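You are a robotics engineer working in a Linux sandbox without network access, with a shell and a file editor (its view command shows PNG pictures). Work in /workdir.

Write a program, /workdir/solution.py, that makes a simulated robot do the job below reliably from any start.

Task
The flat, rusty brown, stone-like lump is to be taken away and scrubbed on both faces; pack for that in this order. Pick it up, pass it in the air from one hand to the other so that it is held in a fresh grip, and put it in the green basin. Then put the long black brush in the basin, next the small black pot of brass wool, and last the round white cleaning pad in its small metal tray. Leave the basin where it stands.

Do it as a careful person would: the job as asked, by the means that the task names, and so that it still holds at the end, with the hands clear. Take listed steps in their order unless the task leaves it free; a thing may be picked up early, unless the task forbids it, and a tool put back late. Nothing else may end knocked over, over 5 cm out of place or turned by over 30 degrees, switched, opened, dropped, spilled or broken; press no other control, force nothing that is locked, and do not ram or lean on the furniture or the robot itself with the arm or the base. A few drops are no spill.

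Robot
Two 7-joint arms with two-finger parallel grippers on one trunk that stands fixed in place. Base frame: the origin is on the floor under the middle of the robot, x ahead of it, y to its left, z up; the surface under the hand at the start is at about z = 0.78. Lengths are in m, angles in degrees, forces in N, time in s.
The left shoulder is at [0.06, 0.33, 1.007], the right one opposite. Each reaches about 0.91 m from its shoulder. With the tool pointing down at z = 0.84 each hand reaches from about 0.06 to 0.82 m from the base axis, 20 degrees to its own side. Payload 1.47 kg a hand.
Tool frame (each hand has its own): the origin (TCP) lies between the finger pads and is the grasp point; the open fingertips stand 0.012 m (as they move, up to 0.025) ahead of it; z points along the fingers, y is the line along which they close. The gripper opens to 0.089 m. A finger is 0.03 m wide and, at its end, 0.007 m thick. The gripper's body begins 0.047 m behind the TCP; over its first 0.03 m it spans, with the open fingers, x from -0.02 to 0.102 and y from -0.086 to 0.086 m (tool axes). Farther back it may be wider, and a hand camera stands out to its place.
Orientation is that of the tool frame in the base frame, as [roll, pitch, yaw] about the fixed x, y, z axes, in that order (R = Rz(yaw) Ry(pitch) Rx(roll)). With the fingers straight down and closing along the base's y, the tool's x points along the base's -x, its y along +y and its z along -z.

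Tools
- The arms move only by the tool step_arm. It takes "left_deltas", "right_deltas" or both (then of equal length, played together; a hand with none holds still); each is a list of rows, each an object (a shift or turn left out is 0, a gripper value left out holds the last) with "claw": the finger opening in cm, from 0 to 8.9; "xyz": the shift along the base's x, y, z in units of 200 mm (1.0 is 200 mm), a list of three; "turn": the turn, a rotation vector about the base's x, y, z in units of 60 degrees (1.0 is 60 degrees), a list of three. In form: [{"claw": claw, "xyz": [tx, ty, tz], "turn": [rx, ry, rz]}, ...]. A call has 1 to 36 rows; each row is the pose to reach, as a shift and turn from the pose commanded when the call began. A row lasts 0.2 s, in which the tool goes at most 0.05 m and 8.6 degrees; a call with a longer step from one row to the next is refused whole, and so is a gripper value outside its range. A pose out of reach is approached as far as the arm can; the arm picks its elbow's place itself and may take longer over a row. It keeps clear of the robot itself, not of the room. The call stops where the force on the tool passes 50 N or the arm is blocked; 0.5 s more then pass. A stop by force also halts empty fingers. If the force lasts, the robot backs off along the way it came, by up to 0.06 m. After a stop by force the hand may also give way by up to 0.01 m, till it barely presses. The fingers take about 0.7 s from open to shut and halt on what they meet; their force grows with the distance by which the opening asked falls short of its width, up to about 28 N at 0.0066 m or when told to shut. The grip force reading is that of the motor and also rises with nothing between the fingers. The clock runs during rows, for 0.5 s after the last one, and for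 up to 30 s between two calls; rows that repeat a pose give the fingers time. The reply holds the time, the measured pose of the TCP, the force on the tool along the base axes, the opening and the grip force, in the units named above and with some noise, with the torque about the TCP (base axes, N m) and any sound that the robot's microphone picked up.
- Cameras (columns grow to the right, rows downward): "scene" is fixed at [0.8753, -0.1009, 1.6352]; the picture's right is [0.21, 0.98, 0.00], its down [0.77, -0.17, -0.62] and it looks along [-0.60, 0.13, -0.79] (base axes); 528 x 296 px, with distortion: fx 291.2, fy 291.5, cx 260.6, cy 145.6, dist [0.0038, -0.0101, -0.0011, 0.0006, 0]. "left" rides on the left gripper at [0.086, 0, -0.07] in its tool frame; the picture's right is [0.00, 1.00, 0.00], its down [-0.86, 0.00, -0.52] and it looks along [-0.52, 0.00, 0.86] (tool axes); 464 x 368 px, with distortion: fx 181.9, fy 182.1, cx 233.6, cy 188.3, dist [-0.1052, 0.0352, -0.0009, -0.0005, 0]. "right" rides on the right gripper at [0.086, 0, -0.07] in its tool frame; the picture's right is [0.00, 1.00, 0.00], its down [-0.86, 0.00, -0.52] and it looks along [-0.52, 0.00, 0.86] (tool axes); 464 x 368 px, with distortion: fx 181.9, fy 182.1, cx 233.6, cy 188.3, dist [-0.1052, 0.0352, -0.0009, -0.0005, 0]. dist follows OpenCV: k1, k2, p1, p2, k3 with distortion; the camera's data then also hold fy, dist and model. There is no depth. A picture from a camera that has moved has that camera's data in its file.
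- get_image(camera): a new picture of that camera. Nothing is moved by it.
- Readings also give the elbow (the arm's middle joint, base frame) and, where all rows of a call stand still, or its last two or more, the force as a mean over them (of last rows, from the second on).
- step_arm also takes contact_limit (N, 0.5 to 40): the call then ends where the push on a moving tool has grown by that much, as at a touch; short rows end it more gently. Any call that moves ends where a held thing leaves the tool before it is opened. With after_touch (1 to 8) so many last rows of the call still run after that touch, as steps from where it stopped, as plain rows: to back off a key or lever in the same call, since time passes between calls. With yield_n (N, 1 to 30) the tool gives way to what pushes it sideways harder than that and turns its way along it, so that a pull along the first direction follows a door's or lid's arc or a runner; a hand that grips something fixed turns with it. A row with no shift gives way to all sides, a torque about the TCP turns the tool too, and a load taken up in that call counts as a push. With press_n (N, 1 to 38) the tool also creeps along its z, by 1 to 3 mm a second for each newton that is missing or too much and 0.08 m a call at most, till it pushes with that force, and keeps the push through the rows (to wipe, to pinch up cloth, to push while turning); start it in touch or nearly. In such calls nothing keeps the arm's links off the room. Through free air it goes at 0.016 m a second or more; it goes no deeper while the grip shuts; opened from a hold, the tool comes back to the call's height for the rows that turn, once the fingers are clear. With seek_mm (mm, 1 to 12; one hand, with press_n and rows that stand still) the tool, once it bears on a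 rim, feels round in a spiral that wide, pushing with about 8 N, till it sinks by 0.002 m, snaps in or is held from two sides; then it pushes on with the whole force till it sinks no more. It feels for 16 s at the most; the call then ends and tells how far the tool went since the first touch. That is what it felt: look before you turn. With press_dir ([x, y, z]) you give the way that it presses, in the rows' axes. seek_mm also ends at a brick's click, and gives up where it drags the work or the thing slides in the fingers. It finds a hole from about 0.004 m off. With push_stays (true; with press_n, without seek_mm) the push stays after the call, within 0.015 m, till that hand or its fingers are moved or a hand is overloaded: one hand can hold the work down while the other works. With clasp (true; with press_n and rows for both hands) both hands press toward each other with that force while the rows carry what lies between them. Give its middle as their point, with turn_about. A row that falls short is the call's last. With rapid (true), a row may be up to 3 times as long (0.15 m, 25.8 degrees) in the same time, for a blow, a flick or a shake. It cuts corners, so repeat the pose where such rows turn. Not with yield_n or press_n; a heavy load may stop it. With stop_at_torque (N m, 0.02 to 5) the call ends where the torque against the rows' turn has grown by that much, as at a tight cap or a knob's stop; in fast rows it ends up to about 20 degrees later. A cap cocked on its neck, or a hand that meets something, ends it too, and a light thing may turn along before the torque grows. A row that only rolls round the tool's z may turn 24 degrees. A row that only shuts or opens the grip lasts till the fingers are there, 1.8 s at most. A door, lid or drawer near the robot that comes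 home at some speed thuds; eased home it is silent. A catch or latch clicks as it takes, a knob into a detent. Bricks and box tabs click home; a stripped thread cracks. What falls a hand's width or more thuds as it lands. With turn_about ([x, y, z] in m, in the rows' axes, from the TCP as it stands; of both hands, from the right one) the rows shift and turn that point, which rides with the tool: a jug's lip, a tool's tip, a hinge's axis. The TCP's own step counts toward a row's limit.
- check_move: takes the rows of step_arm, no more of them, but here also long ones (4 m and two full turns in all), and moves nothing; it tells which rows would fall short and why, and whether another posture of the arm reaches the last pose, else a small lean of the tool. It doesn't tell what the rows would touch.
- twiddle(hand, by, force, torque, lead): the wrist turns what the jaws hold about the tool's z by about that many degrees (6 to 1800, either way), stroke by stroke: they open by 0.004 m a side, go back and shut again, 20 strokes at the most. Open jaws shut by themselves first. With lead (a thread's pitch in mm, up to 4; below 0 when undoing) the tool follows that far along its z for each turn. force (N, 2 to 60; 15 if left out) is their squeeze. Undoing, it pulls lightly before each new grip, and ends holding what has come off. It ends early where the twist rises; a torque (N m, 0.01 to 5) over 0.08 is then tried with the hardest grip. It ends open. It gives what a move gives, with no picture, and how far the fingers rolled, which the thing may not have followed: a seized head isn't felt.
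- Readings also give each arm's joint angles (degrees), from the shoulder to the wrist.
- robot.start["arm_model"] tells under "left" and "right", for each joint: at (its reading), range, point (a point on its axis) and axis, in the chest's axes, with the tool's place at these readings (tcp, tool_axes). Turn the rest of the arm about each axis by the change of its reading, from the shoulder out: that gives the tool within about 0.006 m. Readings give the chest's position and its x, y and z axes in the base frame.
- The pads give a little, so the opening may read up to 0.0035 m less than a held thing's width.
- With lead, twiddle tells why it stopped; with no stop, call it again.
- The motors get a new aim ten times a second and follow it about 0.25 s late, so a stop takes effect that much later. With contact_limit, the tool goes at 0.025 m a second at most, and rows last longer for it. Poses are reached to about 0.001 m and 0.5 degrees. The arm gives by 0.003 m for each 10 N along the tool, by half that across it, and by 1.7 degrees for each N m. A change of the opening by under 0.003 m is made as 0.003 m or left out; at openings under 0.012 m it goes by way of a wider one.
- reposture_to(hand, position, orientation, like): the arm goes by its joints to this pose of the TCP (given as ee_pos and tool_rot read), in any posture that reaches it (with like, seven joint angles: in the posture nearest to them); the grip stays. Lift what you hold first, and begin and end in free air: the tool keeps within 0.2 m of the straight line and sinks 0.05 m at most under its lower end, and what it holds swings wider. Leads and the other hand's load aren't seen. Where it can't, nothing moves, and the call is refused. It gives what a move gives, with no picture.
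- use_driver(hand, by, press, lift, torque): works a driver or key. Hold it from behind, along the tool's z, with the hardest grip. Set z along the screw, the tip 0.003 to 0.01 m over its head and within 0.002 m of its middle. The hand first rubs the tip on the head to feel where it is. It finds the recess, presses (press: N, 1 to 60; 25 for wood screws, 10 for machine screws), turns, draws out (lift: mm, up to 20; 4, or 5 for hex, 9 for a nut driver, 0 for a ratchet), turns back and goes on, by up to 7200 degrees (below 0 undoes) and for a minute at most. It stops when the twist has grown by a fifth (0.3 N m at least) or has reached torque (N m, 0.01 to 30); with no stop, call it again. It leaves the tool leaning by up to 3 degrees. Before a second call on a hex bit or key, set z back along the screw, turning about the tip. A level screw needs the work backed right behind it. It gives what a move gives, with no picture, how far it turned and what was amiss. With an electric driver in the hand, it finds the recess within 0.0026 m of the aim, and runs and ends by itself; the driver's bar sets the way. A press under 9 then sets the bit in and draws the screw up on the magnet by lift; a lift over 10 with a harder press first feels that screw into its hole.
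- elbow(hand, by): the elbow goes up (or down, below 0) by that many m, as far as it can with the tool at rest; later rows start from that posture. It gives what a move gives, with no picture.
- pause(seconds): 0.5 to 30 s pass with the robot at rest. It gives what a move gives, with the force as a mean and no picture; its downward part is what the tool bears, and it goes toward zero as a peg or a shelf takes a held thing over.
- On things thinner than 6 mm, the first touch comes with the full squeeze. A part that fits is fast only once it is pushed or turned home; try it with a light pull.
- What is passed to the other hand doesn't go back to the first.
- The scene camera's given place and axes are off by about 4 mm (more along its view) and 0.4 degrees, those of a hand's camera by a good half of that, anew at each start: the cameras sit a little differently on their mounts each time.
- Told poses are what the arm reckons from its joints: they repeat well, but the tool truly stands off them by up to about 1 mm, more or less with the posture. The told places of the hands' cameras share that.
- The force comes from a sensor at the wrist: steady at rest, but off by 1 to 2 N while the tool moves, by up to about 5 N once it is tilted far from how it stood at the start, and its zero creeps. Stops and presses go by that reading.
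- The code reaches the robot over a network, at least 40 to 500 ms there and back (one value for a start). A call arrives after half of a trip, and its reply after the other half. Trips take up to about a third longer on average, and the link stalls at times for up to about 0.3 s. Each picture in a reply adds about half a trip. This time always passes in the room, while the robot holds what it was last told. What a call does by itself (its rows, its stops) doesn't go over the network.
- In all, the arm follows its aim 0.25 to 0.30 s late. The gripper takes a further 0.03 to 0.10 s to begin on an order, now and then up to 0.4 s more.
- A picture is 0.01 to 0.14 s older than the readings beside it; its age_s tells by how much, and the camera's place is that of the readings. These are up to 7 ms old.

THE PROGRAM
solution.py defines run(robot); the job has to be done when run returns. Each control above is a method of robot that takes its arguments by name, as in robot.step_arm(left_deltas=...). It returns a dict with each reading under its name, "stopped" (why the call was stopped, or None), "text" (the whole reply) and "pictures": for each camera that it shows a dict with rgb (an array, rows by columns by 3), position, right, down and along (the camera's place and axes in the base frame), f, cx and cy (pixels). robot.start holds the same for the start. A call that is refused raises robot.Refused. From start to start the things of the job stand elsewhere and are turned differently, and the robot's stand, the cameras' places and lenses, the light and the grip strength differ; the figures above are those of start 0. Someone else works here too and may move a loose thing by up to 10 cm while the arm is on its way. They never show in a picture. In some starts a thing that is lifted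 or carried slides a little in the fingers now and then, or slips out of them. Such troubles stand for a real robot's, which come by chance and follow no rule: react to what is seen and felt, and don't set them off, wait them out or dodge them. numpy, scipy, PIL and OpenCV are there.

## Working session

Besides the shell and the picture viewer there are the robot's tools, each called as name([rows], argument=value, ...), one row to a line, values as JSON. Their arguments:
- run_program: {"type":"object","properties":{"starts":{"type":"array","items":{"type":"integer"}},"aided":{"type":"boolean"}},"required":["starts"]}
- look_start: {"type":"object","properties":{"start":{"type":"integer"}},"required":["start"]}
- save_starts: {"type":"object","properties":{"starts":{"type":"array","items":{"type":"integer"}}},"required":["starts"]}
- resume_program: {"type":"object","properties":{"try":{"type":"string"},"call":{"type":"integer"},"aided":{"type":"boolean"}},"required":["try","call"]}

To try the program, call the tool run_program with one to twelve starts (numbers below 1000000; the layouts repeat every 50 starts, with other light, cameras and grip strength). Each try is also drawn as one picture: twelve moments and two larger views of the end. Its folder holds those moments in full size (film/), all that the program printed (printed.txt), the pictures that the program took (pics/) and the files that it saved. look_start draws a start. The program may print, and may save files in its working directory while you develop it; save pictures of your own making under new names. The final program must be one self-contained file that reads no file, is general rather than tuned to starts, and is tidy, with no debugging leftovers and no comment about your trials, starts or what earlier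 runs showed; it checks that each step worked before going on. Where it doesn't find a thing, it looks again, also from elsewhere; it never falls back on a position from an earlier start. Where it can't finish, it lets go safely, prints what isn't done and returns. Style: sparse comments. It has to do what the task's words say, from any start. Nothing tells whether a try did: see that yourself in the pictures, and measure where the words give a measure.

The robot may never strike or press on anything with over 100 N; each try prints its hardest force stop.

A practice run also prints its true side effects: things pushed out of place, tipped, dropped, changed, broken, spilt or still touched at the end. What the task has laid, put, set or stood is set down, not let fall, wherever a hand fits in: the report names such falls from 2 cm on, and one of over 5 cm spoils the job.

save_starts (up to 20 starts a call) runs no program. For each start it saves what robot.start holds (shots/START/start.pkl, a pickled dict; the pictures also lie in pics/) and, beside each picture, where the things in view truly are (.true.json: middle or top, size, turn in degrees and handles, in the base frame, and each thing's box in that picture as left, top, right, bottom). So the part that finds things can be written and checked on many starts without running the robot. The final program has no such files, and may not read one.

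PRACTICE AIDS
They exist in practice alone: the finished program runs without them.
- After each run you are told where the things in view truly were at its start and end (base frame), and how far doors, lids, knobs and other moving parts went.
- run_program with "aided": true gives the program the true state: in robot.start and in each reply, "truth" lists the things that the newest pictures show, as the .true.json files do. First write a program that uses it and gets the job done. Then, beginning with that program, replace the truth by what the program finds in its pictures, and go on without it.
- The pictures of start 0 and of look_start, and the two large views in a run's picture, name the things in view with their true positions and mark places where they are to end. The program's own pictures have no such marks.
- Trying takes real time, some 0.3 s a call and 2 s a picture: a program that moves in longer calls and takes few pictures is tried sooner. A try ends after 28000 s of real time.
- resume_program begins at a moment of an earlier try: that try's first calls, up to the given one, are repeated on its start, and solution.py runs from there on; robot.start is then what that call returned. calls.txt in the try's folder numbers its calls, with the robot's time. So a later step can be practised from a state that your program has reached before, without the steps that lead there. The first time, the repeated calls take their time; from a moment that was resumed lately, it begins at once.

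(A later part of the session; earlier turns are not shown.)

```bash
cd /workdir/dev; cat p1_core.py p3_motion.py
```

```text
"""Pack the lump (passed from hand to hand), the brush, the wool pot and the pad into the basin."""
from copy import copy
from dataclasses import dataclass
from itertools import chain

import cv2
import numpy as np
from scipy import ndimage, optimize
from scipy.spatial.transform import Rotation

TABLE, BENCH_EDGE = 0.78, 0.17
FLOOR = TABLE + 0.004
WALL = FLOOR + np.array([0, 0.012, 0.026, 0.097]), np.array([0.107, 0.115, 0.123, 0.143])
OUTSIDE = TABLE + np.array([0, 0.03, 0.07, 0.085]), np.array([0.115, 0.128, 0.14, 0.158])
RIM_RADIUS, RIM_TOP = 0.158, TABLE + 0.107
SAFE_HEIGHT = TABLE + 0.155
OPEN, RELEASE = 0.089, 0.008
PASSING = -90.0
CAMERA, WRIST = np.array([0.086, 0.0, -0.07]), 0.269
UP = np.array([0.0, 0.0, 1.0])
ENTRY = 0.04 * UP


# ---------------------------------------------------------------- geometry

def heading(degrees):
    a = np.radians(degrees)
    return np.array([np.cos(a), np.sin(a)])


def bearing(vector):
    return np.degrees(np.arctan2(vector[1], vector[0]))


def wrap(degrees):
    return (degrees + 180) % 360 - 180


def spin(degrees):
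    c, s = heading(degrees)
    return np.array([[c, -s], [s, c]])


def about(axis, degrees):
    x, y, z = axis
    cross = np.array([[0, -z, y], [z, 0, -x], [-y, x, 0]])
    c, s = heading(degrees)
    return np.eye(3) + s * cross + (1 - c) * cross @ cross


def at_height(xy, z):
    xy = np.asarray(xy, float)
    return np.concatenate([xy, np.full(xy.shape[:-1] + (1,), z)], axis=-1)


def make_pose(point, yaw=0.0, lean=(0.0, 0.0)):
    """A pose is x, y, z, the way that the fingers lean from straight down (degrees along x and y), and a yaw."""
    return np.array([*point, *lean, yaw], float)


def axes_of(pose):
    c, s = heading(pose[5])
    upright = np.array([[c, s, 0], [s, -c, 0], [0, 0, -1]])
    tilt = np.hypot(pose[3], pose[4])
    return about([pose[4] / tilt, -pose[3] / tilt, 0], tilt) @ upright if tilt > 1e-9 else upright


def pose_of(point, axes, near_yaw=0.0):
    lean = heading(bearing(axes[:, 2])) * np.degrees(np.arccos(np.clip(-axes[2, 2], -1, 1)))
    untilted = axes_of(make_pose(point, 0, lean)) @ np.diag([1, -1, -1])
    yaw = bearing(untilted.T @ axes[:, 0])
    return make_pose(point, near_yaw + wrap(yaw - near_yaw), lean)


def shifted(pose, by):
    return np.r_[pose[:3] + by, pose[3:]]


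def raised(pose, z):
    return np.r_[pose[:2], z, pose[3:]]


def backed(pose, distance):
    return shifted(pose, -distance * axes_of(pose)[:, 2])


def tip_reach(opening):
    """How far the fingertips stand ahead of the TCP; the fingers swing on links."""
    swing = 0.795 * opening / OPEN - 0.155
    return 0.012 + 0.0547 * (np.sqrt(1 - swing ** 2) - 0.768)


def box(xs, ys, zs):
    return np.stack(np.meshgrid(xs, ys, zs, indexing="ij"), -1).reshape(-1, 3)


def circle(radius, count=24):
    return radius * heading(np.arange(count) * 360 / count).T


def prism(outline, bottom, top):
    return np.vstack([at_height(outline, bottom), at_height(outline, top)])


def both_sides(points):
    return np.vstack([points, points * [1, -1, 1]])


def tip_points(opening):
    half, tip = opening / 2, tip_reach(opening)
    pads = box(np.linspace(-0.015, 0.015, 7), half + np.array([0, 0.004, 0.008]), [tip])
    return both_sides(np.vstack([pads, box([-0.005, 0, 0.005], [half + 0.0135], [tip - 0.008])]))


def finger_points(opening):
    half, tip = opening / 2, tip_reach(opening)
    shanks = box(np.linspace(-0.015, 0.015, 4), half + np.array([0.006, 0.014]), [tip - 0.012, tip - 0.035])
    return np.vstack([tip_points(opening), both_sides(shanks)])


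def body_points(opening):
    half, tip = opening / 2, tip_reach(opening)
    return np.vstack([
        both_sides(np.vstack([box([-0.01, 0.01], [half + 0.03], [tip - 0.058]),
                              box([-0.01, 0.01], [0.056 + 0.7 * half], [-0.04 - 0.6 * half])])),
        box([-0.022, 0.022], np.linspace(-0.054, 0.054, 5), [-0.047]),
        box([-0.03, 0.03], np.linspace(-0.054, 0.054, 5), [-0.09]),
        box([-0.037, 0.037], np.linspace(-0.048, 0.048, 5), [-0.14]),
        box([-0.042, -0.058], [-0.02, 0, 0.02], [-0.08, -0.095, -0.11, -0.124]),
        box([0.072, 0.087, 0.104], [-0.016, 0.016], [-0.066, -0.085, -0.1]),
        *[at_height(circle(radius, 12), -back) for back, radius in ((0.17, 0.044), (0.21, 0.046), (0.25, 0.05))]])


def gripper_points(opening):
    return np.vstack([finger_points(opening), body_points(opening)])


def placed(points, pose):
    return points @ axes_of(pose).T + pose[:3]


def in_tool(points, pose):
    return (points - pose[:3]) @ axes_of(pose)


def rim_of(basin):
    return at_height(basin + circle(RIM_RADIUS), RIM_TOP)


def level_at(xy, basin):
    return FLOOR if basin is not None and np.linalg.norm(xy - basin) < WALL[1][2] else TABLE


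def basin_gap(points, basin, inside):
    """How far each point keeps from the basin, for a hand that is inside or outside of it."""
    r, z = np.linalg.norm(points[..., :2] - basin, axis=-1), points[..., 2]
    return np.maximum(0.9 * (np.interp(z, *WALL) - r if inside else r - np.interp(z, *OUTSIDE)), z - RIM_TOP)


def way_out(shape, pose, basin):
    """The shift that takes a shape out from under the basin's rim, which overhangs the bench."""
    if level_at(pose[:2], basin) == FLOOR:
        return np.zeros(3)
    points, outward = placed(shape, pose), bearing(pose[:2] - basin)
    along, across = ((points[points[:, 2] < RIM_TOP, :2] - basin) @ spin(outward)).T
    overlap = np.sqrt(np.maximum((RIM_RADIUS + 0.005) ** 2 - across ** 2, 0)) - along
    return np.r_[overlap.max(initial=0) * heading(outward), 0]


# ---------------------------------------------------------------- pictures

class View:
    """A picture with its camera. Colours are kept as log brightness, redness and blueness against the bench's."""

    def __init__(self, picture, offset=(0, 0, 0), tint=None, hidden=(), basin=None):
        self.position = np.asarray(picture["position"]) + offset
        self.axes = np.array([picture["right"], picture["down"], picture["along"]], float)
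        self.focal = np.array([picture["f"], picture.get("fy", picture["f"])])
        self.centre = np.array([picture["cx"], picture["cy"]])
        self.lens = np.asarray(picture.get("dist", np.zeros(5)), float)
        self.rgb = np.asarray(picture["rgb"], np.float32)
        self.clear = np.ones(self.rgb.shape[:2], np.float32)
        for part in hidden:
            self.clear[self.cover(part)] = 0
        self.tint = self.bench_tint() if tint is None else tint
        self.basin, self.in_basin = basin, np.zeros(self.clear.shape, bool)
        if basin is not None:
            self.in_basin = self.cover(np.vstack([rim_of(basin), at_height(basin + circle(WALL[1][0]), TABLE)]))

    def without(self, bodies):
        """This view, with what these convex bodies cover left out."""
        view = copy(self)
        for body in bodies:
            view.clear = view.clear * ~self.cover(body)
        return view

    def toward(self, xy):
        """This view, with what the basin hides left out unless the place is in it."""
        return self.without([rim_of(self.basin)] if self.basin is not None and self.level(xy) == TABLE else [])

    def level(self, xy):
        return level_at(xy, self.basin)

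    def project(self, points):
        local = (np.asarray(points) - self.position) @ self.axes.T
        depth = np.maximum(local[..., 2], 1e-3)
        x, y = local[..., 0] / depth, local[..., 1] / depth
        k1, k2, p1, p2, k3 = self.lens
        r2 = np.minimum(x * x + y * y, 4)
        gain = 1 + r2 * (k1 + r2 * (k2 + r2 * k3))
        bent = np.stack([x * gain + 2 * p1 * x * y + p2 * (r2 + 2 * x * x),
                         y * gain + p1 * (r2 + 2 * y * y) + 2 * p2 * x * y], -1)
        return np.clip(bent * self.focal + self.centre, -3000, 3000)

    def sample(self, image, points):
        pixels = self.project(points).astype(np.float32)
        shape = pixels.shape[:-1]
        pixels = pixels.reshape(shape[0], -1, 2)
        values = cv2.remap(image, pixels, None, cv2.INTER_LINEAR)
        return values.reshape(shape + image.shape[2:])

    def tones(self, rgb):
        red, green, blue = np.moveaxis(np.log(rgb + 12), -1, 0)
        return green, red - green - self.tint[0], blue - green - self.tint[1]

    def smooth_tones(self):
        return self.tones(cv2.GaussianBlur(self.rgb, (0, 0), 0.8))

    def colours(self, points):
        """Brightness, redness, blueness, and whether the point is in sight."""
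        return *self.tones(self.sample(self.rgb, points)), self.sample(self.clear, points) > 0.99

    def visible_colours(self, points):
        *tones, seen = self.colours(points)
        return [np.ma.array(tone, mask=~seen) for tone in tones]

    def cover(self, points):
        """The pixels that a convex body covers."""
        hull = cv2.convexHull(self.project(points).round().astype(np.int32))
        return cv2.fillConvexPoly(np.zeros(self.rgb.shape[:2], np.uint8), hull, 1) > 0

    def bench_tint(self):
        self.tint = np.zeros(2)
        bright, red, blue, seen = self.colours(at_height(Grid([0.55, 0.0], 0.4, 0.005).xy, TABLE))
        pairs = np.stack([red, blue], -1)[seen & (bright > 4.3) & (bright < 5.45)]
        tint = np.array([0.0, -0.16])
        for radius in (0.2, 0.12, 0.08, 0.05, 0.05):
            close = pairs[np.linalg.norm(pairs - tint, axis=1) < radius]
            if len(close) > 50:
                tint = np.median(close, axis=0)
        return tint


class Grid:
    """A square of cells on a level plane; rows run along x, columns along y."""

    def __init__(self, centre, half, cell):
        self.cell = cell
        steps = np.arange(-round(half / cell), round(half / cell) + 1) * cell
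        self.xy = np.asarray(centre)[:2] + np.stack(np.meshgrid(steps, steps, indexing="ij"), -1)

    def radii(self, reach):
        return np.linalg.norm(Grid([0, 0], reach, self.cell).xy, axis=-1)

    def mean(self, image, outer, inner=-1.0):
        """Mean of the image over a disc or ring round each cell."""
        r = self.radii(outer + self.cell)
        kernel = np.clip(np.minimum(outer - r, r - inner) / self.cell + 0.5, 0, 1).astype(np.float32)
        return cv2.filter2D(image.astype(np.float32), -1, kernel / kernel.sum())

    def read(self, image, xy):
        index = np.moveaxis((np.asarray(xy) - self.xy[0, 0]) / self.cell, -1, 0)
        return ndimage.map_coordinates(image, index, order=1, mode="nearest")

    def peaks(self, score, apart, least, most=5):
        score, found = score.copy(), []
        while len(found) < most and score.max() > least:
            index = np.unravel_index(score.argmax(), score.shape)
            found.append((float(score[index]), index))
            score[np.linalg.norm(self.xy - self.xy[index], axis=-1) < apart] = least
        return found


def ramp(value, zero, one):
    return np.clip((value - zero) / (one - zero), 0, 1)


def finger_hulls(pose, opening, margin):
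    half, tip, side = opening / 2, tip_reach(opening), 0.015 + margin
    finger = box([-side, side], [half - margin, half + 0.008 + margin], [tip + margin])
    finger = np.vstack([finger, box([-side, side], [half - margin, half + 0.014 + margin], [tip - 0.04])])
    return [placed(part, pose) for part in (finger, finger * [1, -1, 1])]


def arm_hulls(pose):
    """Bodies that enclose the gripper and the wrist."""
    return [placed(gripper_points(OPEN) * 1.1, pose), placed(prism(circle(0.08), -0.4, -0.2), pose)]


def own_hand(pose, opening):
    """The parts of the gripper that cover its own camera's picture."""
    half, tip = opening / 2, tip_reach(opening)
    link = np.vstack([box([-0.019, 0.019], [half + 0.002, half + 0.022], [tip - 0.032]),
                      box([-0.019, 0.019], [0.0, 0.06 + 0.7 * half], [-0.05, -0.07])])
    palm = box([-0.03, 0.03], np.linspace(-0.06, 0.06, 5), [-0.044, -0.08])
    return finger_hulls(pose, opening, 0.002) + [placed(part, pose) for part in (link, link * [1, -1, 1], palm)]


class Mount:
    """Learns where a hand's camera truly sits, in the tool frame, from the edges of the empty fingers."""

    OFFSETS = box(*[np.linspace(-0.0064, 0.0064, 17)] * 3)
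    BLUR_BIAS = np.array([0.00085, 0.0, -0.0006])

    def __init__(self):
        self.fit = -200 * np.sum(self.OFFSETS ** 2, axis=1)

    def learn(self, view, pose, opening):
        inner, tip, side = opening / 2 + 0.0008, tip_reach(opening), 0.015
        along, across = tip - np.linspace(0.004, 0.032, 10), np.linspace(-0.011, 0.011, 10)
        edges = [(box(across, [inner], [tip]), [0, -1, 0]), (box([-side], [inner], along), [0, -1, 0]),
                 (box([side], inner + np.linspace(0.001, 0.004, 5), [tip]), [0, 0, 1])]
        points = both_sides(np.vstack([edge for edge, _ in edges])) - self.OFFSETS[:, None]
        outward = both_sides(np.vstack([np.tile(way, (len(edge), 1)) for edge, way in edges])) * 0.0008
        grey = cv2.GaussianBlur(view.rgb.mean(axis=2), (0, 0), 0.7)
        far_in, near_in, near_out, far_out = (view.sample(grey, placed(points + k * outward, pose))
                                              for k in (-4, -1, 1, 4))
        self.fit += np.mean((near_out - near_in) / (np.abs(far_out - far_in) + 30), axis=1)

    def offset(self):
        weights = np.exp((self.fit - self.fit.max()) / (0.03 * np.ptp(self.fit)))
        return weights @ self.OFFSETS / weights.sum() - self.BLUR_BIAS


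# ---------------------------------------------------------------- moving

class Failure(Exception):
    """A step that could not be done."""


class Dropped(Failure):
    """The held thing has left the fingers."""

    def __init__(self, message, where):
        super().__init__(message)
        self.where = where


@dataclass
class Load:
    """What a hand holds: its body in the tool frame, where it lay, and a pose that would set it down again."""
    thing: Thing
    width: float
    body: np.ndarray
    find: Find
    level: float
    pose: np.ndarray
    aside: np.ndarray = None
    by_faces: bool = False
    swing: float = 0.0

    @property
    def lean(self):
        return round(self.pose[3:5] @ heading(self.pose[5]))

    def way_down(self, pose):
        """Poses that lead to this one, round the far end of the load if that has swung down."""
        way = heading(pose[5])
        length = ((placed(self.body, pose) - pose[:3])[:, :2] @ way).max()
        arc = [heading(swing) for swing in np.arange(self.swing, 10, -15)]
        return [shifted(pose, [*(length * (1 - c) * way), length * s + 0.004]) for c, s in arc] + [pose]


def eased(count):
    """Shares of the way for rows that start and stop softly, none longer than 1 / count."""
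    rows = np.arange(1, int(np.ceil(count)) + 4)
    steps = np.minimum(np.minimum(rows / 2, (rows[::-1] - 0.5) / 2.5), 1)
    return np.r_[np.cumsum(steps) / steps.sum(), 1]


class Hand:
    FOLDED, STRETCHED = 0.13, 0.635

    def __init__(self, job, side):
        self.job, self.side = job, side
        self.outward = 1 if side == "left" else -1
        self.shoulder = np.array([0.06, 0.33 * self.outward, 1.007])
        self.yaw = 0.0
        self.load = None
        first = View(job.reading["pictures"][side], hidden=own_hand(self.pose, self.width))
        self.tint = first.tint
        self.mount = Mount()
        self.mount.learn(first, self.pose, self.width)

    @property
    def pose(self):
        reading = self.job.reading
        axes = Rotation.from_euler("xyz", reading[self.side + "_tool_rot"], degrees=True).as_matrix()
        return pose_of(reading[self.side + "_ee_pos"], axes, self.yaw)

    @property
    def width(self):
        return self.job.reading[self.side + "_gripper_width"]

    def facing(self, xy):
        return bearing(xy[:2] - self.shoulder[:2])

    def stretch(self, pose):
        """Distance from the shoulder to the wrist joint."""
        along = axes_of(pose)[:, 2]
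        arm = pose[:3] - WRIST * along - self.shoulder
        return np.hypot(np.linalg.norm(arm - (arm @ along) * along) - 0.076, arm @ along)

    def reaches(self, pose):
        return self.FOLDED <= self.stretch(pose) <= self.STRETCHED

    def within_reach(self, pose):
        outward = np.r_[heading(self.facing(pose)), 0] * (0.005 if self.stretch(pose) < self.FOLDED else -0.005)
        nearby = (shifted(pose, k * outward) for k in range(60))
        return next((option for option in nearby if self.reaches(option)), pose)

    def rows(self, poses):
        start = self.pose
        turns = Rotation.from_matrix([axes_of(pose) @ axes_of(start).T for pose in poses]).as_rotvec(degrees=True)
        return [{"xyz": ((pose[:3] - start[:3]) / 0.2).tolist(), "turn": (turn / 60).tolist()}
                for pose, turn in zip(poses, turns)]

    def step(self, rows, **options):
        self.job.reading = self.job.robot.step_arm(**{self.side + "_deltas": rows}, **options)
        return self.job.reading["stopped"]

    def glide(self, goal, touch):
        change = goal - self.pose
        way = np.linalg.norm(change[:3])
        stride, swing = (0.025, 5.0) if self.load else (0.04, 6.0)
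        if touch:
            stride, swing = 0.003 if way < 0.06 else 0.005, 2.0
        count = max(way / stride, (np.hypot(change[3], change[4]) + abs(change[5])) / swing)
        parts = max(1, int(np.ceil(count / 28)))
        for left in range(parts, 0, -1):
            start = self.pose
            poses = start + np.outer(eased(count / parts), (goal - start) / left)
            stopped = self.step(self.rows(poses), **({"contact_limit": touch} if touch else {}))
            self.yaw = start[5] + (poses[-1][5] - start[5]) / (2 if stopped else 1)
            self.check_load()
            if stopped:
                return stopped
        return None

    def move(self, goal, touch=None):
        """Goes straight to a pose. Returns whether it got there without meeting anything."""
        for _ in range(4):
            stopped = self.glide(goal, touch)
            if not stopped or "left the tool" not in stopped:
                return not stopped
        return False

    def go(self, goal):
        """A move through free air."""
        if not self.move(goal) or np.linalg.norm(self.pose[:3] - goal[:3]) > 0.02:
            raise Failure(f"the {self.side} hand could not get to {np.round(goal[:3], 2).tolist()}")

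    def safe_height(self):
        return SAFE_HEIGHT + (self.load.thing.headroom if self.load else 0)

    def way_out(self, pose, opening):
        shape = gripper_points(opening)
        return way_out(np.vstack([shape, self.load.body]) if self.load else shape, pose, self.job.basin)

    def rise(self):
        """Goes up clear of the things around, then on to above the basin's rim."""
        start = self.pose
        if start[2] < RIM_TOP:
            out = self.way_out(start, self.width)
            if out.any() or start[2] < TABLE + 0.05 and not self.reaches(raised(start, self.safe_height())):
                self.go(shifted(start, out + ENTRY))
        if self.pose[2] < self.safe_height() - 0.005:
            self.go(self.within_reach(raised(self.pose, self.safe_height())))

    def travel(self, goal):
        self.rise()
        self.go(self.within_reach(goal))

    def check_load(self):
        if self.load and self.width < 0.4 * self.load.width:
            name, self.load = self.load.thing.name, None
            raise Dropped(f"the {name} slipped from the {self.side} hand", self.pose[:2])

    def open_to(self, opening):
        self.load = None
        if abs(self.width - opening) > 0.0015:
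            self.step([{"claw": round(100 * min(opening, OPEN), 2)}])

    def squeeze(self):
        self.step([{"claw": 0}])
        self.step([{}])
        return self.width

    def let_go(self):
        if self.load.by_faces:
            self.slip_out()
            self.go(backed(self.pose, 0.03))
        else:
            self.open_to(self.width + RELEASE)

    def slip_out(self):
        """Opens the leaning jaws while the lower fingertip glides back along the floor from under the load."""
        start, axes = self.pose, axes_of(self.pose)
        lower = -np.sign(axes[2, 1])
        openings = np.linspace(self.width, 0.08, 18)
        tips = np.array([axes @ [0, lower * opening / 2, tip_reach(opening)] for opening in openings])
        back = np.r_[-0.06 * heading(bearing(start[3:5])), 0]
        path = np.outer(np.linspace(0, 1, len(openings)) ** 1.3, back) - (tips - tips[0])
        rows = self.rows([shifted(start, shift) for shift in path])
        self.load = None
        self.step([{**row, "claw": round(100 * opening, 2)} for row, opening in zip(rows[1:], openings[1:])])

    def look(self, hidden=(), basin=None):
        picture = self.job.robot.get_image(camera=self.side)["pictures"][self.side]
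        if not self.load:
            self.mount.learn(View(picture, tint=self.tint), self.pose, self.width)
        hidden = [*own_hand(self.pose, self.width), *hidden]
        return View(picture, axes_of(self.pose) @ self.mount.offset(), self.tint, hidden, basin)

    def look_down(self):
        return self.look(basin=self.job.basin)

    def beyond_load(self, view):
        return view.without([placed(self.load.body * 1.25, self.pose)] if self.load else [])

    def park(self):
        point = np.array([0.32, 0.47 * self.outward, 1.1])
        if np.linalg.norm(self.pose[:3] - point) > 0.02:
            self.travel(make_pose(point, self.facing(point)))

    def unfold(self):
        """Takes a posture with the elbow up and every joint near the middle of its range."""
        for point in ([0.32, 0.47, 1.1], [0.4, 0.28, 1.1], [0.45, 0.4, 1.15]):
            point = np.array(point) * [1, self.outward, 1]
            yaw = self.facing(point)
            try:
                self.job.reading = self.job.robot.reposture_to(
                    hand=self.side, position=point.tolist(), orientation=[180.0, 0.0, float(yaw)],
                    like=[float(-self.outward * yaw), -30.0, 0.0, 125.0, 0.0, 85.0, 0.0])
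            except self.job.robot.Refused:
                continue
            self.yaw = yaw
            return
        raise Failure(f"the {self.side} arm could not take its working posture")
```

```bash
cd /workdir/dev; cat p4_job.py
```

```text
# ---------------------------------------------------------------- the job

@dataclass
class Grip:
    hand: Hand
    find: Find
    hold: Hold
    lean: float
    pose: np.ndarray
    out: np.ndarray
    aside: np.ndarray = None

    @property
    def entry(self):
        """Where the last stretch of the way down begins."""
        return shifted(self.pose, self.out + ENTRY)

    @property
    def hover(self):
        return self.hand.within_reach(raised(backed(shifted(self.pose, self.out), 0.1), SAFE_HEIGHT))

    def likeness(self, other):
        """1 where the fingertips come down on the same spots, 2 where hand and lean are the same as well."""
        turn = abs(wrap(2 * (self.hold.yaw - other.hold.yaw))) / 2
        same_spots = np.linalg.norm(self.hold.xy - other.hold.xy) < 0.01 and turn < 25
        return same_spots * (1 + (self.hand is other.hand and abs(self.lean - other.lean) < 10))


@dataclass
class Place:
    xy: np.ndarray
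    pose: np.ndarray
    room: float


class Job:
    VIEWPOINTS = [0.66, 0.06], [0.42, -0.2], [0.8, 0.15], [0.5, 0.1], [0.65, -0.22], [0.35, 0.3]
    LEANS = 0, -8, 8, -15, 15, -20, -25, *range(20, 61, 5)

    def __init__(self, robot):
        self.robot, self.reading = robot, robot.start
        self.left, self.right = Hand(self, "left"), Hand(self, "right")
        self.scene_tint, self.scene_offset = View(robot.start["pictures"]["scene"]).tint, np.zeros(3)
        self.basin = self.basin_in_scene = None
        self.contents = np.zeros(self.floor([0, 0]).xy.shape[:2], bool)
        self.passed = False
        self.missed = []
        self.to_do = [Lump(), Brush(), Pot(), Pad()]

    def work(self):
        self.right.unfold()
        self.left.unfold()
        self.locate_basin()
        while self.to_do:
            self.pack(self.to_do[0])
            self.to_do.pop(0)
        self.left.park()
        self.right.park()

    def pack(self, thing):
        self.missed, last_seen, before = [], None, self.contents
        for _ in range(8):
            hand = last_seen is not None and self.pick(thing, self.sightings_near(thing, last_seen))
            if not hand and thing.fell_at is not None and self.passed:
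                self.study_basin(self.use(self.left))
                if self.basin_gained(thing, before):
                    return
            hand = hand or self.pick(thing, self.sightings(thing))
            if not hand:
                raise Failure(f"the {thing.name} could not be " + ("picked up" if self.missed else "found in reach"))
            try:
                last_seen = self.deliver(hand)
                if level_at(last_seen, self.basin) == FLOOR:
                    if self.basin_gained(thing, before):
                        return
                    thing.fell_at = last_seen
            except Dropped as slip:
                print(f"{slip}; fetching it again")
                last_seen = thing.fell_at = slip.where
                for hand in (self.right, self.left):
                    hand.rise()
                    hand.open_to(OPEN)
        raise Failure(f"the {thing.name} would not stay in the hand")

    def deliver(self, hand):
        """Takes the load as far as this grip allows, and returns where it was left."""
        load = hand.load
        if not load.thing.bears(load.lean):
            return self.slide_clear(hand)
        if load.aside is not None:
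            hand.move(shifted(hand.pose, load.aside + 0.0015 * UP), touch=load.thing.touch)
        hand.rise()
        if isinstance(load.thing, Lump) and hand is self.right:
            return self.put_in_basin(self.left) if self.pass_over(load.thing) else self.put_back(hand)
        if abs(load.lean) > 15 and self.plan_in_basin(hand).room < 0.003:
            return self.bring_nearer(hand)
        return self.put_in_basin(hand)

    def give_up(self):
        """Sets down what is still held and takes the hands away."""
        for hand in (self.left, self.right):
            try:
                if hand.load:
                    self.put_back(hand)
                else:
                    hand.open_to(hand.width + RELEASE)
                hand.park()
            except (Failure, self.robot.Refused) as failure:
                print(f"While clearing up, {failure}.")

    def use(self, hand):
        (self.right if hand is self.left else self.left).park()
        return hand

    # -- looking

    def floor(self, basin):
        return Grid(basin, 0.13, 0.002)

    def scene(self):
        picture = self.robot.get_image(camera="scene")["pictures"]["scene"]
        return View(picture, self.scene_offset, self.scene_tint, basin=self.basin)

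    def survey(self, xy, hand=None):
        """A view from high up, with the camera looking down on this place."""
        hand = self.use(hand or (self.left if xy[1] > -0.05 else self.right))
        yaw = hand.facing(np.asarray(xy))
        pose = make_pose([*xy, TABLE + 0.34], yaw, 22 * heading(yaw))
        hand.travel(shifted(pose, -axes_of(pose) @ CAMERA))
        if not hand.load:
            hand.open_to(OPEN)
        return hand.beyond_load(hand.look_down())

    def locate_basin(self):
        for xy in (None, [0.4, 0.12], [0.45, -0.15]):
            find = find_basin(self.survey(xy) if xy else self.scene(), np.array([0.45, 0.0]), 0.35)
            if find.score > 0.3:
                self.basin = self.basin_in_scene = find.xy
                self.study_basin(self.use(self.left))
                if not xy and np.linalg.norm(self.basin - find.xy) < 0.045:
                    self.scene_offset[:2] = self.basin - find.xy
                    self.basin_in_scene = self.basin
                return
        raise Failure("the green basin is not in sight")

    def follow_basin(self):
        """Whether the scene camera shows that the basin has been moved; if so, its new place is taken."""
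        find = find_basin(self.scene(), self.basin, 0.2)
        moved = find.score > 0.3 and np.linalg.norm(find.xy - [self.basin, self.basin_in_scene], axis=1).min() > 0.015
        if moved:
            self.basin = self.basin_in_scene = find.xy
        return moved

    def study_basin(self, hand, yaw=None):
        """Looks into the basin from above, for its place and for what lies in it."""
        yaw = hand.facing(self.basin) if yaw is None else yaw
        lean = hand.load.lean * heading(yaw) if hand.load else (0, 0)
        height = max(TABLE + 0.24, hand.safe_height())
        for _ in range(3):
            hand.travel(make_pose([*(self.basin - 0.02 * heading(yaw)), height], yaw, lean))
            view, former = hand.look_down(), self.basin
            if hand.load:
                hand.load.thing.review(hand.load, view, hand.pose)
            view = hand.beyond_load(view)
            find = find_basin(view, former, 0.13)
            if find.score > 0.3:
                self.basin = find.xy
            else:
                self.follow_basin()
            if np.linalg.norm(self.basin - former) < 0.03:
                floor = self.floor(self.basin)
                taken, seen = clutter(view, floor)
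                self.contents = np.where(seen, taken, self.contents) & (floor.radii(0.13) < 0.115)
                return
        raise Failure("the green basin could not be made out")

    def basin_gained(self, thing, before):
        """Whether enough of the basin's floor has come to be covered for the thing to lie there."""
        added = self.contents & ~ndimage.binary_dilation(before, iterations=2)
        return added.sum() * self.floor(self.basin).cell ** 2 > 0.3 * thing.area

    def sightings_near(self, thing, xy):
        """Likely places round this one, seen from above it and then from beyond the basin's rim."""
        for viewpoint in (xy, self.basin + 0.29 * heading(bearing(xy - self.basin))):
            view = self.survey(viewpoint)
            for least, half in ((thing.sure, 0.2), (0.3, 0.12)):
                yield from ((find, view) for find in thing.search(view, xy, half, least))

    def sightings(self, thing):
        """Places where the thing may be, likeliest first, from one viewpoint after the other."""
        viewpoints = (None, *self.VIEWPOINTS) if thing.plain_from_afar else (*self.VIEWPOINTS, None)
        for least in (thing.sure, 0.3):
            for xy in viewpoints:
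                view = self.survey(xy) if xy else self.scene()
                yield from ((find, view) for find in thing.search(view, np.array([0.58, -0.05]), 0.45, least))

    def recognise(self, thing, view, near, half, least):
        finds = thing.search(view, near, half, least)
        return max(finds, key=lambda find: find.score - 2 * np.linalg.norm(find.xy - near), default=None)

    # -- picking

    def hands_for(self, thing):
        if not isinstance(thing, Lump):
            return [(self.left, 0.0), (self.right, 0.25)]
        return [(self.left, 0.0), (self.right, 4.0)] if self.passed else [(self.right, 0.0)]

    def grip_at(self, thing, hand, find, hold, lean):
        """The grip with the fingertips low beside the thing, leaning about the line along which they close."""
        facing = hand.facing(find.xy)
        pose = make_pose([0, 0, 0], facing + wrap(hold.yaw - facing), lean * heading(hold.yaw))
        tip = tip_reach(thing.width)
        anchor = placed(np.array([-0.015 * np.clip(lean / 45, -1, 1), 0, tip]), pose)
        lowest = placed(box([-0.015, 0.015], [0], [tip]), pose)[:, 2].min()
        height = level_at(find.xy, self.basin) + thing.tip_height(find)
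        pose = shifted(pose, [*(hold.xy - anchor[:2]), height - lowest])
        return Grip(hand, find, hold, lean, pose, hand.way_out(pose, thing.opening))

    def plan_grip(self, thing, find, view, present=None):
        """The grip that is within reach, keeps clear of the basin and leaves the fingers most room."""
        level = level_at(find.xy, self.basin)
        grid = Grid(find.xy, 0.16, 0.002)
        body, roughly = thing.body(find, level), thing.body(find, level, 0.004)
        taken, seen = clutter(view.without([roughly]), grid)
        ground, wired = Ground(grid, taken & seen), Ground(grid, wires(view, grid, roughly))
        shape, tips = gripper_points(thing.opening), np.vstack([tip_points(thing.opening), tip_points(thing.width)])
        options = []
        for hand, hand_cost in self.hands_for(thing):
            for hold in thing.holds(find):
                twist = abs(wrap(hold.yaw - hand.facing(find.xy)))
                cost = hand_cost + hold.cost + twist / 900 + 2 * ramp(twist, 95, 165)
                if present:
                    cost += 0.15 * ramp(abs(wrap(hold.yaw - present.hold.yaw)), 0, 20)
                    cost += 0.5 * (hand is not present.hand)
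                for lean in self.LEANS:
                    lean_cost = 0.4 * (lean != 0) + abs(lean) / 30 + 1.5 * (not thing.bears(lean))
                    options.append((cost + lean_cost, hand, hold, lean))
        best, least = None, 4.0 if level == FLOOR and self.passed else 12.0
        for cost, *choice in sorted(options, key=lambda option: option[0]):
            if cost >= least:
                break
            grip = self.grip_at(thing, choice[0], find, *choice[1:])
            if not grip.hand.reaches(grip.pose):
                continue
            points = placed(shape, grip.pose)
            cost += 1.5 * ramp(ground.clearance(points), 0.008, -0.012)
            way_in = points + np.multiply.outer(np.linspace(0, 1, 4), grip.out + ENTRY)[:, None]
            cost += 12 * ramp(basin_gap(way_in, self.basin, level == FLOOR).min(), 0.005, -0.015)
            cost += 20 * np.linalg.norm(grip.out) + 200 * abs(grip.out @ axes_of(grip.pose)[:, 1])
            cost += 3 * ramp(np.linalg.norm(points[:, :2] - grip.hand.shoulder[:2], axis=1).min(), 0.11, 0.07)
            cost += 2 * ramp(wired.clearance(placed(tips, grip.pose)), 0.002, 0) if present else 0
            cost += sum((0, 0.7, 0.9)[grip.likeness(miss)] for miss in self.missed)
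            if cost < least:
                best, least = grip, cost
        if best and level == TABLE and wired.clearance(body) < 0.005:
            best.aside = self.plan_escape(best, thing, ground, wired)
        return best

    def plan_escape(self, grip, thing, ground, wired):
        """The shift that draws a thing out from under a wire before it is lifted."""
        body, tips = thing.body(grip.find, TABLE), placed(tip_points(thing.width), grip.pose)

        def wish(shift):
            on_the_way = wired.clearance(tips + np.outer(np.linspace(0.1, 1, 10), shift)[:, None]).min()
            return 3 * ramp(wired.clearance(body + shift), 0.012, -0.002) + ramp(on_the_way, 0.002, -0.002)

        return self.plan_slide(grip.hand, grip.pose, body, thing.width, ground, (0.01, 0.02, 0.03), wish)

    def plan_slide(self, hand, pose, body, width, ground, lengths, wish):
        """The shift along the bench that best fits the wish and keeps the hand and its load clear of the rest."""
        shape = np.vstack([body, placed(gripper_points(min(OPEN, width + RELEASE)), pose)])

        def cost(shift):
            points = shape + np.multiply.outer([0.5, 1.0], shift)[:, None]
            return (4 * ramp(ground.clearance(points).min(), 0.01, -0.03) + wish(shift) + 8 * np.linalg.norm(shift)
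                    + 10 * ramp(basin_gap(points, self.basin, False).min(), 0.01, -0.02)
                    + 10 * (not hand.reaches(shifted(pose, shift))))

        return min(at_height(np.vstack([circle(length) for length in lengths]), 0), key=cost)

    def pick(self, thing, sightings):
        """Tries one sighting after the other; returns the hand that has the thing."""
        for find, view in sightings:
            grip = self.look_closely(thing, self.plan_grip(thing, find, view))
            while grip:
                if self.close_on(thing, grip):
                    return grip.hand
                self.missed.append(grip)
                if len(self.missed) > 15:
                    raise Failure(f"the {thing.name} could not be picked up")
                grip = self.look_closely(thing, grip)
                if not grip:
                    return self.pick(thing, chain(self.sightings_near(thing, self.missed[-1].find.xy), sightings))
        return None

    def look_closely(self, thing, grip):
        """Hovers over a grip, and plans it anew until the picture from there bears it out."""
        for _ in range(4):
            if not grip:
                break
            hand, former = self.use(grip.hand), grip.find
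            hand.travel(grip.hover)
            view = hand.look_down()
            find = self.recognise(thing, view, former.xy, 0.14, thing.sure)
            grip = find and self.plan_grip(thing, find, view, grip)
            if grip and grip.hand is hand and np.linalg.norm(find.xy - former.xy) < 0.03:
                break
        return grip

    def close_on(self, thing, grip):
        hand = self.use(grip.hand)
        hand.rise()
        hand.open_to(thing.opening)
        hand.go(grip.hover)
        if not hand.move(grip.entry, touch=5):
            return False
        find = self.recognise(thing, hand.look_down(), grip.find.xy, 0.04, 0.3)
        hold = find and min(thing.holds(find), key=grip.hold.distance)
        if not hold or grip.hold.distance(hold) > 0.009:
            return False
        pose = self.grip_at(thing, hand, find, hold, grip.lean).pose
        pose[5] = grip.pose[5] + wrap(pose[5] - grip.pose[5])
        hand.go(shifted(pose, 0.75 * (grip.out + ENTRY)))
        hand.move(pose, touch=4)
        if hand.pose[2] < pose[2] + 0.003:
            down = hand.pose
            if hold.nudge is not None:
                hand.move(shifted(down, [*hold.nudge, 0]))
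            if thing.fits(hand.squeeze()):
                level = level_at(find.xy, self.basin)
                body = in_tool(thing.body(find, level), down)
                hand.load = Load(thing, hand.width, body, find, level, down, grip.aside)
                return True
        hand.open_to(thing.opening)
        return False

    # -- passing the lump

    def taking_pose(self, lump, centre, axes, giver):
        """The pose with a finger on either face of the lump, from the side away from the giver's camera."""
        normal = axes[:, 2] * np.sign(-axes[:, 2] @ axes_of(giver)[:, 2])
        across = axes_of(giver)[:, 0]
        along = across - (across @ normal) * normal
        along /= np.linalg.norm(along)
        point = centre + (0.008 - tip_reach(lump.height)) * along
        return pose_of(point, np.column_stack([np.cross(normal, along), normal, along]))

    def pass_over(self, lump):
        """The right hand offers the lump by its edges, and the left takes it by its faces."""
        giver, taker = self.right, self.left
        load = giver.load
        centre, axes = lump.frame(load.find, load.level)
        centre, axes = in_tool(centre, load.pose), axes_of(load.pose).T @ axes
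        meeting = np.maximum(self.basin + [-0.02, -0.32], [0.3, -0.28])
        giver.travel(make_pose([*meeting, TABLE + 0.17], PASSING, (load.lean - 15) * heading(PASSING)))
        frame = self.take_over(lump, (placed(centre, giver.pose), axes_of(giver.pose) @ axes))
        if not frame:
            taker.park()
            return False
        body = in_tool(lump.corners(*frame), taker.pose)
        spare = self.laying_pose(body, meeting + 0.03 * heading(PASSING), TABLE)
        taker.load = Load(lump, taker.width, body, load.find, TABLE, spare, by_faces=True)
        giver.open_to(OPEN)
        giver.go(backed(giver.pose, 0.06))
        taker.check_load()
        self.passed = True
        giver.park()
        return True

    def take_over(self, lump, frame):
        """Closes the left hand on the lump. Returns how the lump sits, or None if it hangs too crookedly."""
        giver, taker = self.right, self.left
        goal = self.taking_pose(lump, *frame, giver.pose)
        taker.open_to(0.046)
        taker.travel(make_pose(backed(goal, 0.16)[:3] + 0.04 * UP, goal[5]))
        taker.go(backed(goal, 0.16))
        for _ in range(3):
            taker.go(backed(goal, 0.075))
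            giver.check_load()
            views = [giver.look(), taker.look(finger_hulls(giver.pose, giver.width, 0.001))]
            *frame, agreement = lump.fit_held(views, *frame, axes_of(giver.pose))
            goal = self.taking_pose(lump, *frame, giver.pose)
            toward_fingertips = axes_of(goal)[:, 2] @ axes_of(giver.pose)[:, 2]
            if agreement < 0.7 or not -0.55 < toward_fingertips < 0.2:
                break
            taker.go(backed(goal, 0.07))
            giver.check_load()
            if taker.move(goal, touch=3) and 0.02 < taker.squeeze() < 0.029:
                return frame
            taker.open_to(0.046)
        giver.check_load()
        taker.go(backed(taker.pose, 0.06))
        return None

    def laying_pose(self, body, xy, level):
        """The pose that rests the low edge of the lump, held by its faces, so that it comes to lie at xy."""
        pose = make_pose([0, 0, 0], PASSING + 90, 48 * heading(PASSING))
        points = placed(body, pose)
        foot = points[points[:, 2].argmin()]
        middle, way = points.mean(axis=0) - foot, heading(PASSING)
        aside = middle[:2] - (middle[:2] @ way) * way
        return shifted(pose, at_height(xy + 0.85 * np.hypot(middle[:2] @ way, middle[2]) * way - aside, level) - foot)

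    # -- putting down

    def plan_place(self, hand, ground, places, wish, margin):
        """The place and pose that best fit the wish and leave the load and the hand this margin all round."""
        load, level = hand.load, level_at(places.mean(axis=0), self.basin)
        shape = np.vstack([load.body, gripper_points(min(OPEN, load.width + RELEASE))])
        facing = hand.facing(places.mean(axis=0))
        best, least = None, np.inf
        for yaw in facing + np.arange(-150, 151, 10):
            turn = yaw - load.pose[5]
            pose = make_pose([0, 0, 0], yaw, spin(turn) @ load.pose[3:5])
            body, tips = placed(load.body, pose), placed(finger_points(load.width), pose)
            shift = at_height(places - body[:, :2].mean(axis=0), level - min(body[:, 2].min(), tips[:, 2].min()))
            points = placed(shape, pose) + shift[:, None]
            gap = basin_gap(points, self.basin, level == FLOOR).min(axis=-1)
            room = np.minimum(ground.clearance(points), gap)
            cost = 12 * ramp(room, margin, -0.03) + 12 * ramp(gap, 0, -0.03) + wish(load.find.angle + turn)
            cost += 2 * ramp(abs(yaw - facing), 100, 165)
            wrist = shift - WRIST * axes_of(pose)[:, 2] - hand.shoulder
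            cost += 3 * ramp(np.linalg.norm(wrist[:, :2], axis=1), 0.22, 0.1)
            for k in np.argsort(cost):
                if cost[k] >= least:
                    break
                if hand.reaches(shifted(pose, shift[k])):
                    best, least = Place(places[k], shifted(pose, shift[k]), room[k]), cost[k]
        if not best:
            raise Failure(f"there is no place for the {load.thing.name} within reach")
        return best

    def plan_in_basin(self, hand):
        thing = hand.load.thing
        if hand.load.by_faces:
            return Place(self.basin + thing.spot, self.laying_pose(hand.load.body, self.basin + thing.spot, FLOOR), 1)
        places = Grid([0, 0], 0.076, 0.004).xy.reshape(-1, 2)
        places = places[np.linalg.norm(places, axis=1) < 0.077]

        def wish(angle):
            askew = 0 if thing.spot_angle is None else abs(wrap(2 * (angle - thing.spot_angle))) / 2
            return np.linalg.norm(places - thing.spot, axis=1) / 0.04 + askew / 30

        return self.plan_place(hand, Ground(self.floor(self.basin), self.contents), self.basin + places, wish, 0.009)

    def set_down(self, hand, pose, leeway):
        """Lowers the load till it touches and lets go, unless it touches higher up than the leeway allows."""
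        touch = 5 if hand.load.by_faces else hand.load.thing.touch
        way = hand.load.way_down(pose)
        hand.travel(raised(way[0], hand.safe_height()))
        way = [shifted(way[0], 0.045 * UP), *way[:-1], shifted(pose, -0.012 * UP)]
        touched = not all(hand.move(stage, touch if stage is way[-1] else 5) for stage in way)
        if touched and hand.pose[2] < pose[2] + leeway:
            hand.let_go()
        hand.rise()
        return hand.load is None

    def put_in_basin(self, hand):
        """Carries the load low and straight to its place; looks into the basin again if it finds no rest there."""
        for leeway in (0.018, 0.025, 0.04, 0.04):
            place = self.plan_in_basin(hand)
            hand.travel(raised(place.pose, hand.safe_height()))
            if not self.follow_basin() and self.set_down(hand, place.pose, leeway):
                self.study_basin(hand)
                return place.xy
            if not hand.load.by_faces:
                self.study_basin(hand, place.pose[5])
        raise Failure(f"the {hand.load.thing.name} could not be set down in the basin")

    def put_back(self, hand):
        load = hand.load
        if not self.set_down(hand, shifted(load.pose, hand.way_out(load.pose, OPEN)), 0.12):
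            raise Failure(f"the {load.thing.name} could not be put back")
        return load.find.xy

    def bring_nearer(self, hand):
        """Lays a thing that only a steeply leaning hand could reach on a free part of the bench."""
        for middle in ([0.42, -0.22], [0.62, -0.05], [0.42, -0.22]):
            grid = Grid(middle, 0.32, 0.002)
            taken, seen = clutter(self.survey(middle, hand), grid)
            places = Grid(middle, 0.14, 0.01).xy.reshape(-1, 2)
            place = self.plan_place(hand, Ground(grid, taken | ~seen), places,
                                    lambda _: 5 * np.linalg.norm(places - middle, axis=1), 0.02)
            if place.room > 0.003 and self.set_down(hand, place.pose, 0.012):
                return place.xy
        raise Failure(f"there is no free place to take the {hand.load.thing.name} in a better grip")

    def slide_clear(self, hand):
        """Draws the lump, which a steeply leaning hand can't carry, along the bench away from the basin."""
        load, start = hand.load, hand.pose
        grid = Grid(load.find.xy, 0.25, 0.002)
        taken, seen = clutter(self.scene().without([placed(load.body * 1.2, start), *arm_hulls(start)]), grid)
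        shift = self.plan_slide(hand, start, placed(load.body, start), load.width, Ground(grid, taken & seen),
                                (0.05, 0.075, 0.1),
                                lambda by: 3 * ramp(np.linalg.norm(load.find.xy + by[:2] - self.basin), 0.27, 0.18))
        hand.move(shifted(start, shift), touch=20)
        where = load.find.xy + hand.pose[:2] - start[:2]
        hand.let_go()
        hand.rise()
        return where


def run(robot):
    job = Job(robot)
    try:
        job.work()
        print("All four things are in the basin.")
    except (Failure, robot.Refused) as failure:
        print(f"Stopped: {failure}. Not in the basin: {', '.join(thing.name for thing in job.to_do) or 'nothing'}.")
        job.give_up()
```

```bash
cd /workdir/dev; cat seg.sh; ./seg.sh 032_start367 14 64 230
```

```text
#!/bin/bash
# seg.sh RUN FROMCALL TOCALL
awk -v a=$2 -v b=$3 '{ if (match($0,/^  \[[0-9]+ /)) c=substr($0,4,RLENGTH-4)+0; if (c>=a && c<=b) print }' /workdir/runs/$1/log.txt | sed -E 's/ q \[[^]]*\]//; s/\.0([],])/\1/g; s/ err \[[^]]*\] [0-9.]+//' | cut -c1-${4:-190}
  [14 40s] r [0.281, -0.12, 0.801] [2, 8, 78] T w 0.0888 F [0.2, 0.1, -0.1] IN [-6, -1, 8] tilt 0 yaw -50 
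  [15 41s] r [0.285, -0.121, 0.801] [2, 8, 78]  w 0.0888 F [-0.3, 0.3, 0] IN [-6, -4, 8] tilt 0 yaw -50 
  squeeze right 0.0808 26.2 [-4, -1.2, 3.4]
  [18 47s] r [0.284, -0.121, 0.965] [2, 8, 78]  w 0.0808 F [-0.3, -0.1, -9.1] IN [-6, -0, 8] tilt 0 yaw -49 
PASS_OVER rusty lump
  SLID call 20 t 52-57 right rusty lump [-5, -0, 7] -> [-4, -0, 12] tilt 11 -> 3 z 0.938 w 0.0808 
  [20 57s] r [0.32, -0.19, 0.95] [-0, 7, -90]  w 0.0808 F [0.1, 0.1, -9.1] IN [-4, -0, 12] tilt 3 yaw -48 
  [22 62s] l [0.322, -0.013, 1.028] [0, 0, 0]  w 0.0456 F [0.5, 0, -0.1]  
  [23 66s] l [0.322, -0.013, 0.988] [-0, -75, 0]  w 0.0456 F [0.3, 0.7, 0.5]  
  [24 69s] l [0.322, -0.095, 0.966] [-0, -75, 0]  w 0.0456 F [0, 0.4, 0.7] IN [-1, -4, 93] tilt 3 yaw -138 
  pic 5 right take_over call 25
  pic 6 left take_over call 26
  held: shift [0.5, 0.2, 5.4] turn [-1.4, 17.8, -0.5] agree 0.93 ('ERR', [0, -1.5, 1.3], 3, 3)
  MOVED call 27 basin [0.34, 0.13, 0.833] -> [0.338, 0.126, 0.842] d 0.010 yaw 90.0 -> 91.0 tilt 4
  [27 72s] l [0.321, -0.097, 0.932] [0, -93, 2]  w 0.0445 F [-2.1, -5.7, 16.9] IN [-2, -6, 81] tilt 3 yaw -139 
  MOVED call 28 basin [0.338, 0.126, 0.842] -> [0.333, 0.119, 0.85] d 0.012 yaw 91.0 -> 93.0 tilt 9
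  [28 74s] l [0.321, -0.167, 0.936] [0, -93, 2] T w 0.0456 F [-0.2, 0.1, 4.1] IN [-2, 4, 54] tilt 3 yaw -140 stopped in row 9 (left hand): the force on the tool changed by as much
  MOVED call 29 basin [0.333, 0.119, 0.85] -> [0.335, 0.148, 0.84] d 0.031 yaw 93.0 -> 92.0 tilt 3
  [29 76s] l [0.321, -0.092, 0.932] [0, -93, 2]  w 0.0456 F [-0.4, -4.9, 15.2] IN [-1, -3, 87] tilt 3 yaw -139 
  pic 7 right take_over call 30
  pic 8 left take_over call 31
  held: shift [1.1, 0.3, -1.5] turn [-0.3, -0.5, -0.2] agree 0.94 ('ERR', [1.1, -1.2, -0.2], 3, 3)
  [32 79s] l [0.321, -0.099, 0.934] [0, -92, 2]  w 0.0456 F [1.1, -5.6, 15.7] IN [-1, -2, 86] tilt 3 yaw -139 
  MOVED call 33 basin [0.334, 0.147, 0.842] -> [0.332, 0.138, 0.855] d 0.016 yaw 93.0 -> 93.0 tilt 12
  [33 81s] l [0.321, -0.169, 0.937] [0, -92, 2] T w 0.0456 F [-0.2, 0.3, 3.7] IN [-2, 5, 66] tilt 3 yaw -141 stopped in row 8 (left hand): the force on the tool changed by as much
  MOVED call 34 basin [0.332, 0.138, 0.855] -> [0.335, 0.151, 0.833] d 0.026 yaw 93.0 -> 93.0 tilt 0
  [34 83s] l [0.321, -0.094, 0.934] [0, -92, 2]  w 0.0456 F [1.3, -5.6, 14.1] IN [-2, -5, 86] tilt 3 yaw -139 
  pic 9 right take_over call 35
  pic 10 left take_over call 36
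  held: shift [0, -0.1, -0] turn [0.4, 1.4, -0.6] agree 0.94 ('ERR', [1.2, -1.3, -0.2], 3, 4)
  MOVED call 37 basin [0.335, 0.151, 0.833] -> [0.334, 0.149, 0.839] d 0.006 yaw 93.0 -> 93.0 tilt 3
  [37 86s] l [0.321, -0.099, 0.932] [0, -94, 1]  w 0.0456 F [-0.6, -9.2, 23.8] IN [-2, -4, 82] tilt 3 yaw -139 
  MOVED call 38 basin [0.334, 0.149, 0.839] -> [0.33, 0.147, 0.86] d 0.021 yaw 93.0 -> 94.0 tilt 15
  [38 88s] l [0.321, -0.169, 0.937] [0, -94, 1] T w 0.0456 F [-1.5, -1.3, 5.8] IN [-1, 5, 72] tilt 3 yaw -140 stopped in row 7 (left hand): the force on the tool changed by as much
  MOVED call 39 basin [0.33, 0.147, 0.86] -> [0.329, 0.207, 0.866] d 0.060 yaw 94.0 -> 94.0 tilt 19
  [39 90s] l [0.32, -0.053, 0.923] [1, -94, 2]  w 0.0456 F [-0.5, -1.5, 5.3]  
  MOVED call 40 basin [0.329, 0.207, 0.866] -> [0.331, 0.216, 0.855] d 0.014 yaw 94.0 -> 94.0 tilt 12
  [40 92s] l [0.319, -0.053, 0.935] [0, -95, 2]  w 0.0456 F [-0.1, 1.2, 2.2]  
  MOVED call 41 basin [0.331, 0.216, 0.855] -> [0.336, 0.228, 0.833] d 0.026 yaw 94.0 -> 92.0 tilt 0
  [41 97s] l [0.32, 0.47, 1.1] [0, 0, 28]  w 0.0456 F [0.3, 0.3, 0.1]  
PUT_BACK rusty lump
  [42 99s] r [0.32, -0.189, 0.965] [-0, 7, -90]  w 0.0808 F [-0.2, 0.2, -9.4] IN [-4, 0, 12] tilt 3 yaw -48 
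  [44 109s] r [0.281, -0.12, 0.965] [2, 8, 78]  w 0.0808 F [0, -0.1, -8.9] IN [-6, 0, 12] tilt 17 yaw -49 
  [45 116s] r [0.281, -0.12, 0.846] [2, 8, 78] T w 0.0808 F [0, 0.2, -8.9] IN [-5, 0, 13] tilt 16 yaw -49 
  [46 120s] r [0.281, -0.12, 0.789] [2, 8, 78] T w 0.0808 F [-0.1, 0.1, -8.7] IN [-6, -0, 11] tilt 2 yaw -48 stopped in row 18 (right hand): the force on the tool changed by as mu
  [48 124s] r [0.281, -0.12, 0.935] [2, 8, 78]  w 0.0888 F [0, 0.2, -0.2]  
PICK rusty lump
  [49 127s] r [0.24, -0.16, 1.023] [16, 15, 43]  w 0.0888 F [0, 0.1, -0.4]  
  pic 11 right survey call 50
  find rusty lump pic 11 score 0.93 [0.282, -0.121] ang 29 roll 0 ERR [1.9, 2.7] yaw -1.1 tilt 0
  grip ('right', [0.274, -0.121, 0.799], [0, -0, -33], False)
  [51 133s] r [0.274, -0.121, 0.935] [0, -0, -33]  w 0.0888 F [0, 0.4, -0.1]  
  pic 12 right look_closely call 52
  find rusty lump pic 12 score 0.96 [0.282, -0.123] ang 28 roll 0 ERR [2.1, 0.7] yaw -1.6 tilt 0
  grip ('right', [0.285, -0.12, 0.801], [2, 8, 78], False)
CLOSE_ON rusty lump
  [53 140s] r [0.282, -0.134, 0.935] [2, 8, 78]  w 0.0888 F [0.1, 0.1, 0.1]  
  [54 146s] r [0.285, -0.12, 0.841] [2, 8, 78] T w 0.0888 F [0, 0.3, 0.1] IN [-12, -3, 48] tilt 0 yaw -48 
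  pic 13 right close_on call 55
  find rusty lump pic 13 score 0.97 [0.28, -0.121] ang 390 roll 0 ERR [-0, 2.9] yaw -0.5 tilt 0
  [56 148s] r [0.282, -0.118, 0.831] [2, 8, 79]  w 0.0888 F [0, 0.2, 0.1] IN [-12, -1, 37] tilt 0 yaw -49 
  [57 152s] r [0.282, -0.118, 0.801] [2, 8, 79] T w 0.0888 F [-0.1, 0.2, 0.1] IN [-8, -1, 8] tilt 0 yaw -49 
  [58 153s] r [0.287, -0.119, 0.801] [1, 8, 79]  w 0.0888 F [-2, 0.3, -0.5] IN [-8, -5, 8] tilt 0 yaw -49 
  squeeze right 0.0808 25.4 [-2.6, 2.7, 0]
  [61 158s] r [0.286, -0.121, 0.841] [1, 8, 79]  w 0.0808 F [-0.2, 0.4, -9.1] IN [-8, -1, 8] tilt 0 yaw -49 
  SLID call 62 t 158-160 right rusty lump [-8, -1, 8] -> [-27, 0, 172] tilt 0 -> 0 z 0.792 w 0.0365 stopped in row 9 (right hand): the held thing left the tool; the commanded pose is now the
  [62 160s] r [0.286, -0.121, 0.965] [1, 8, 79]  w 0.0365 F [-0.8, 0.2, 0.3]  stopped in row 9 (right hand): the held thing left the tool; the comma
the rusty lump slipped from the right hand; fetching it again
PICK rusty lump
```

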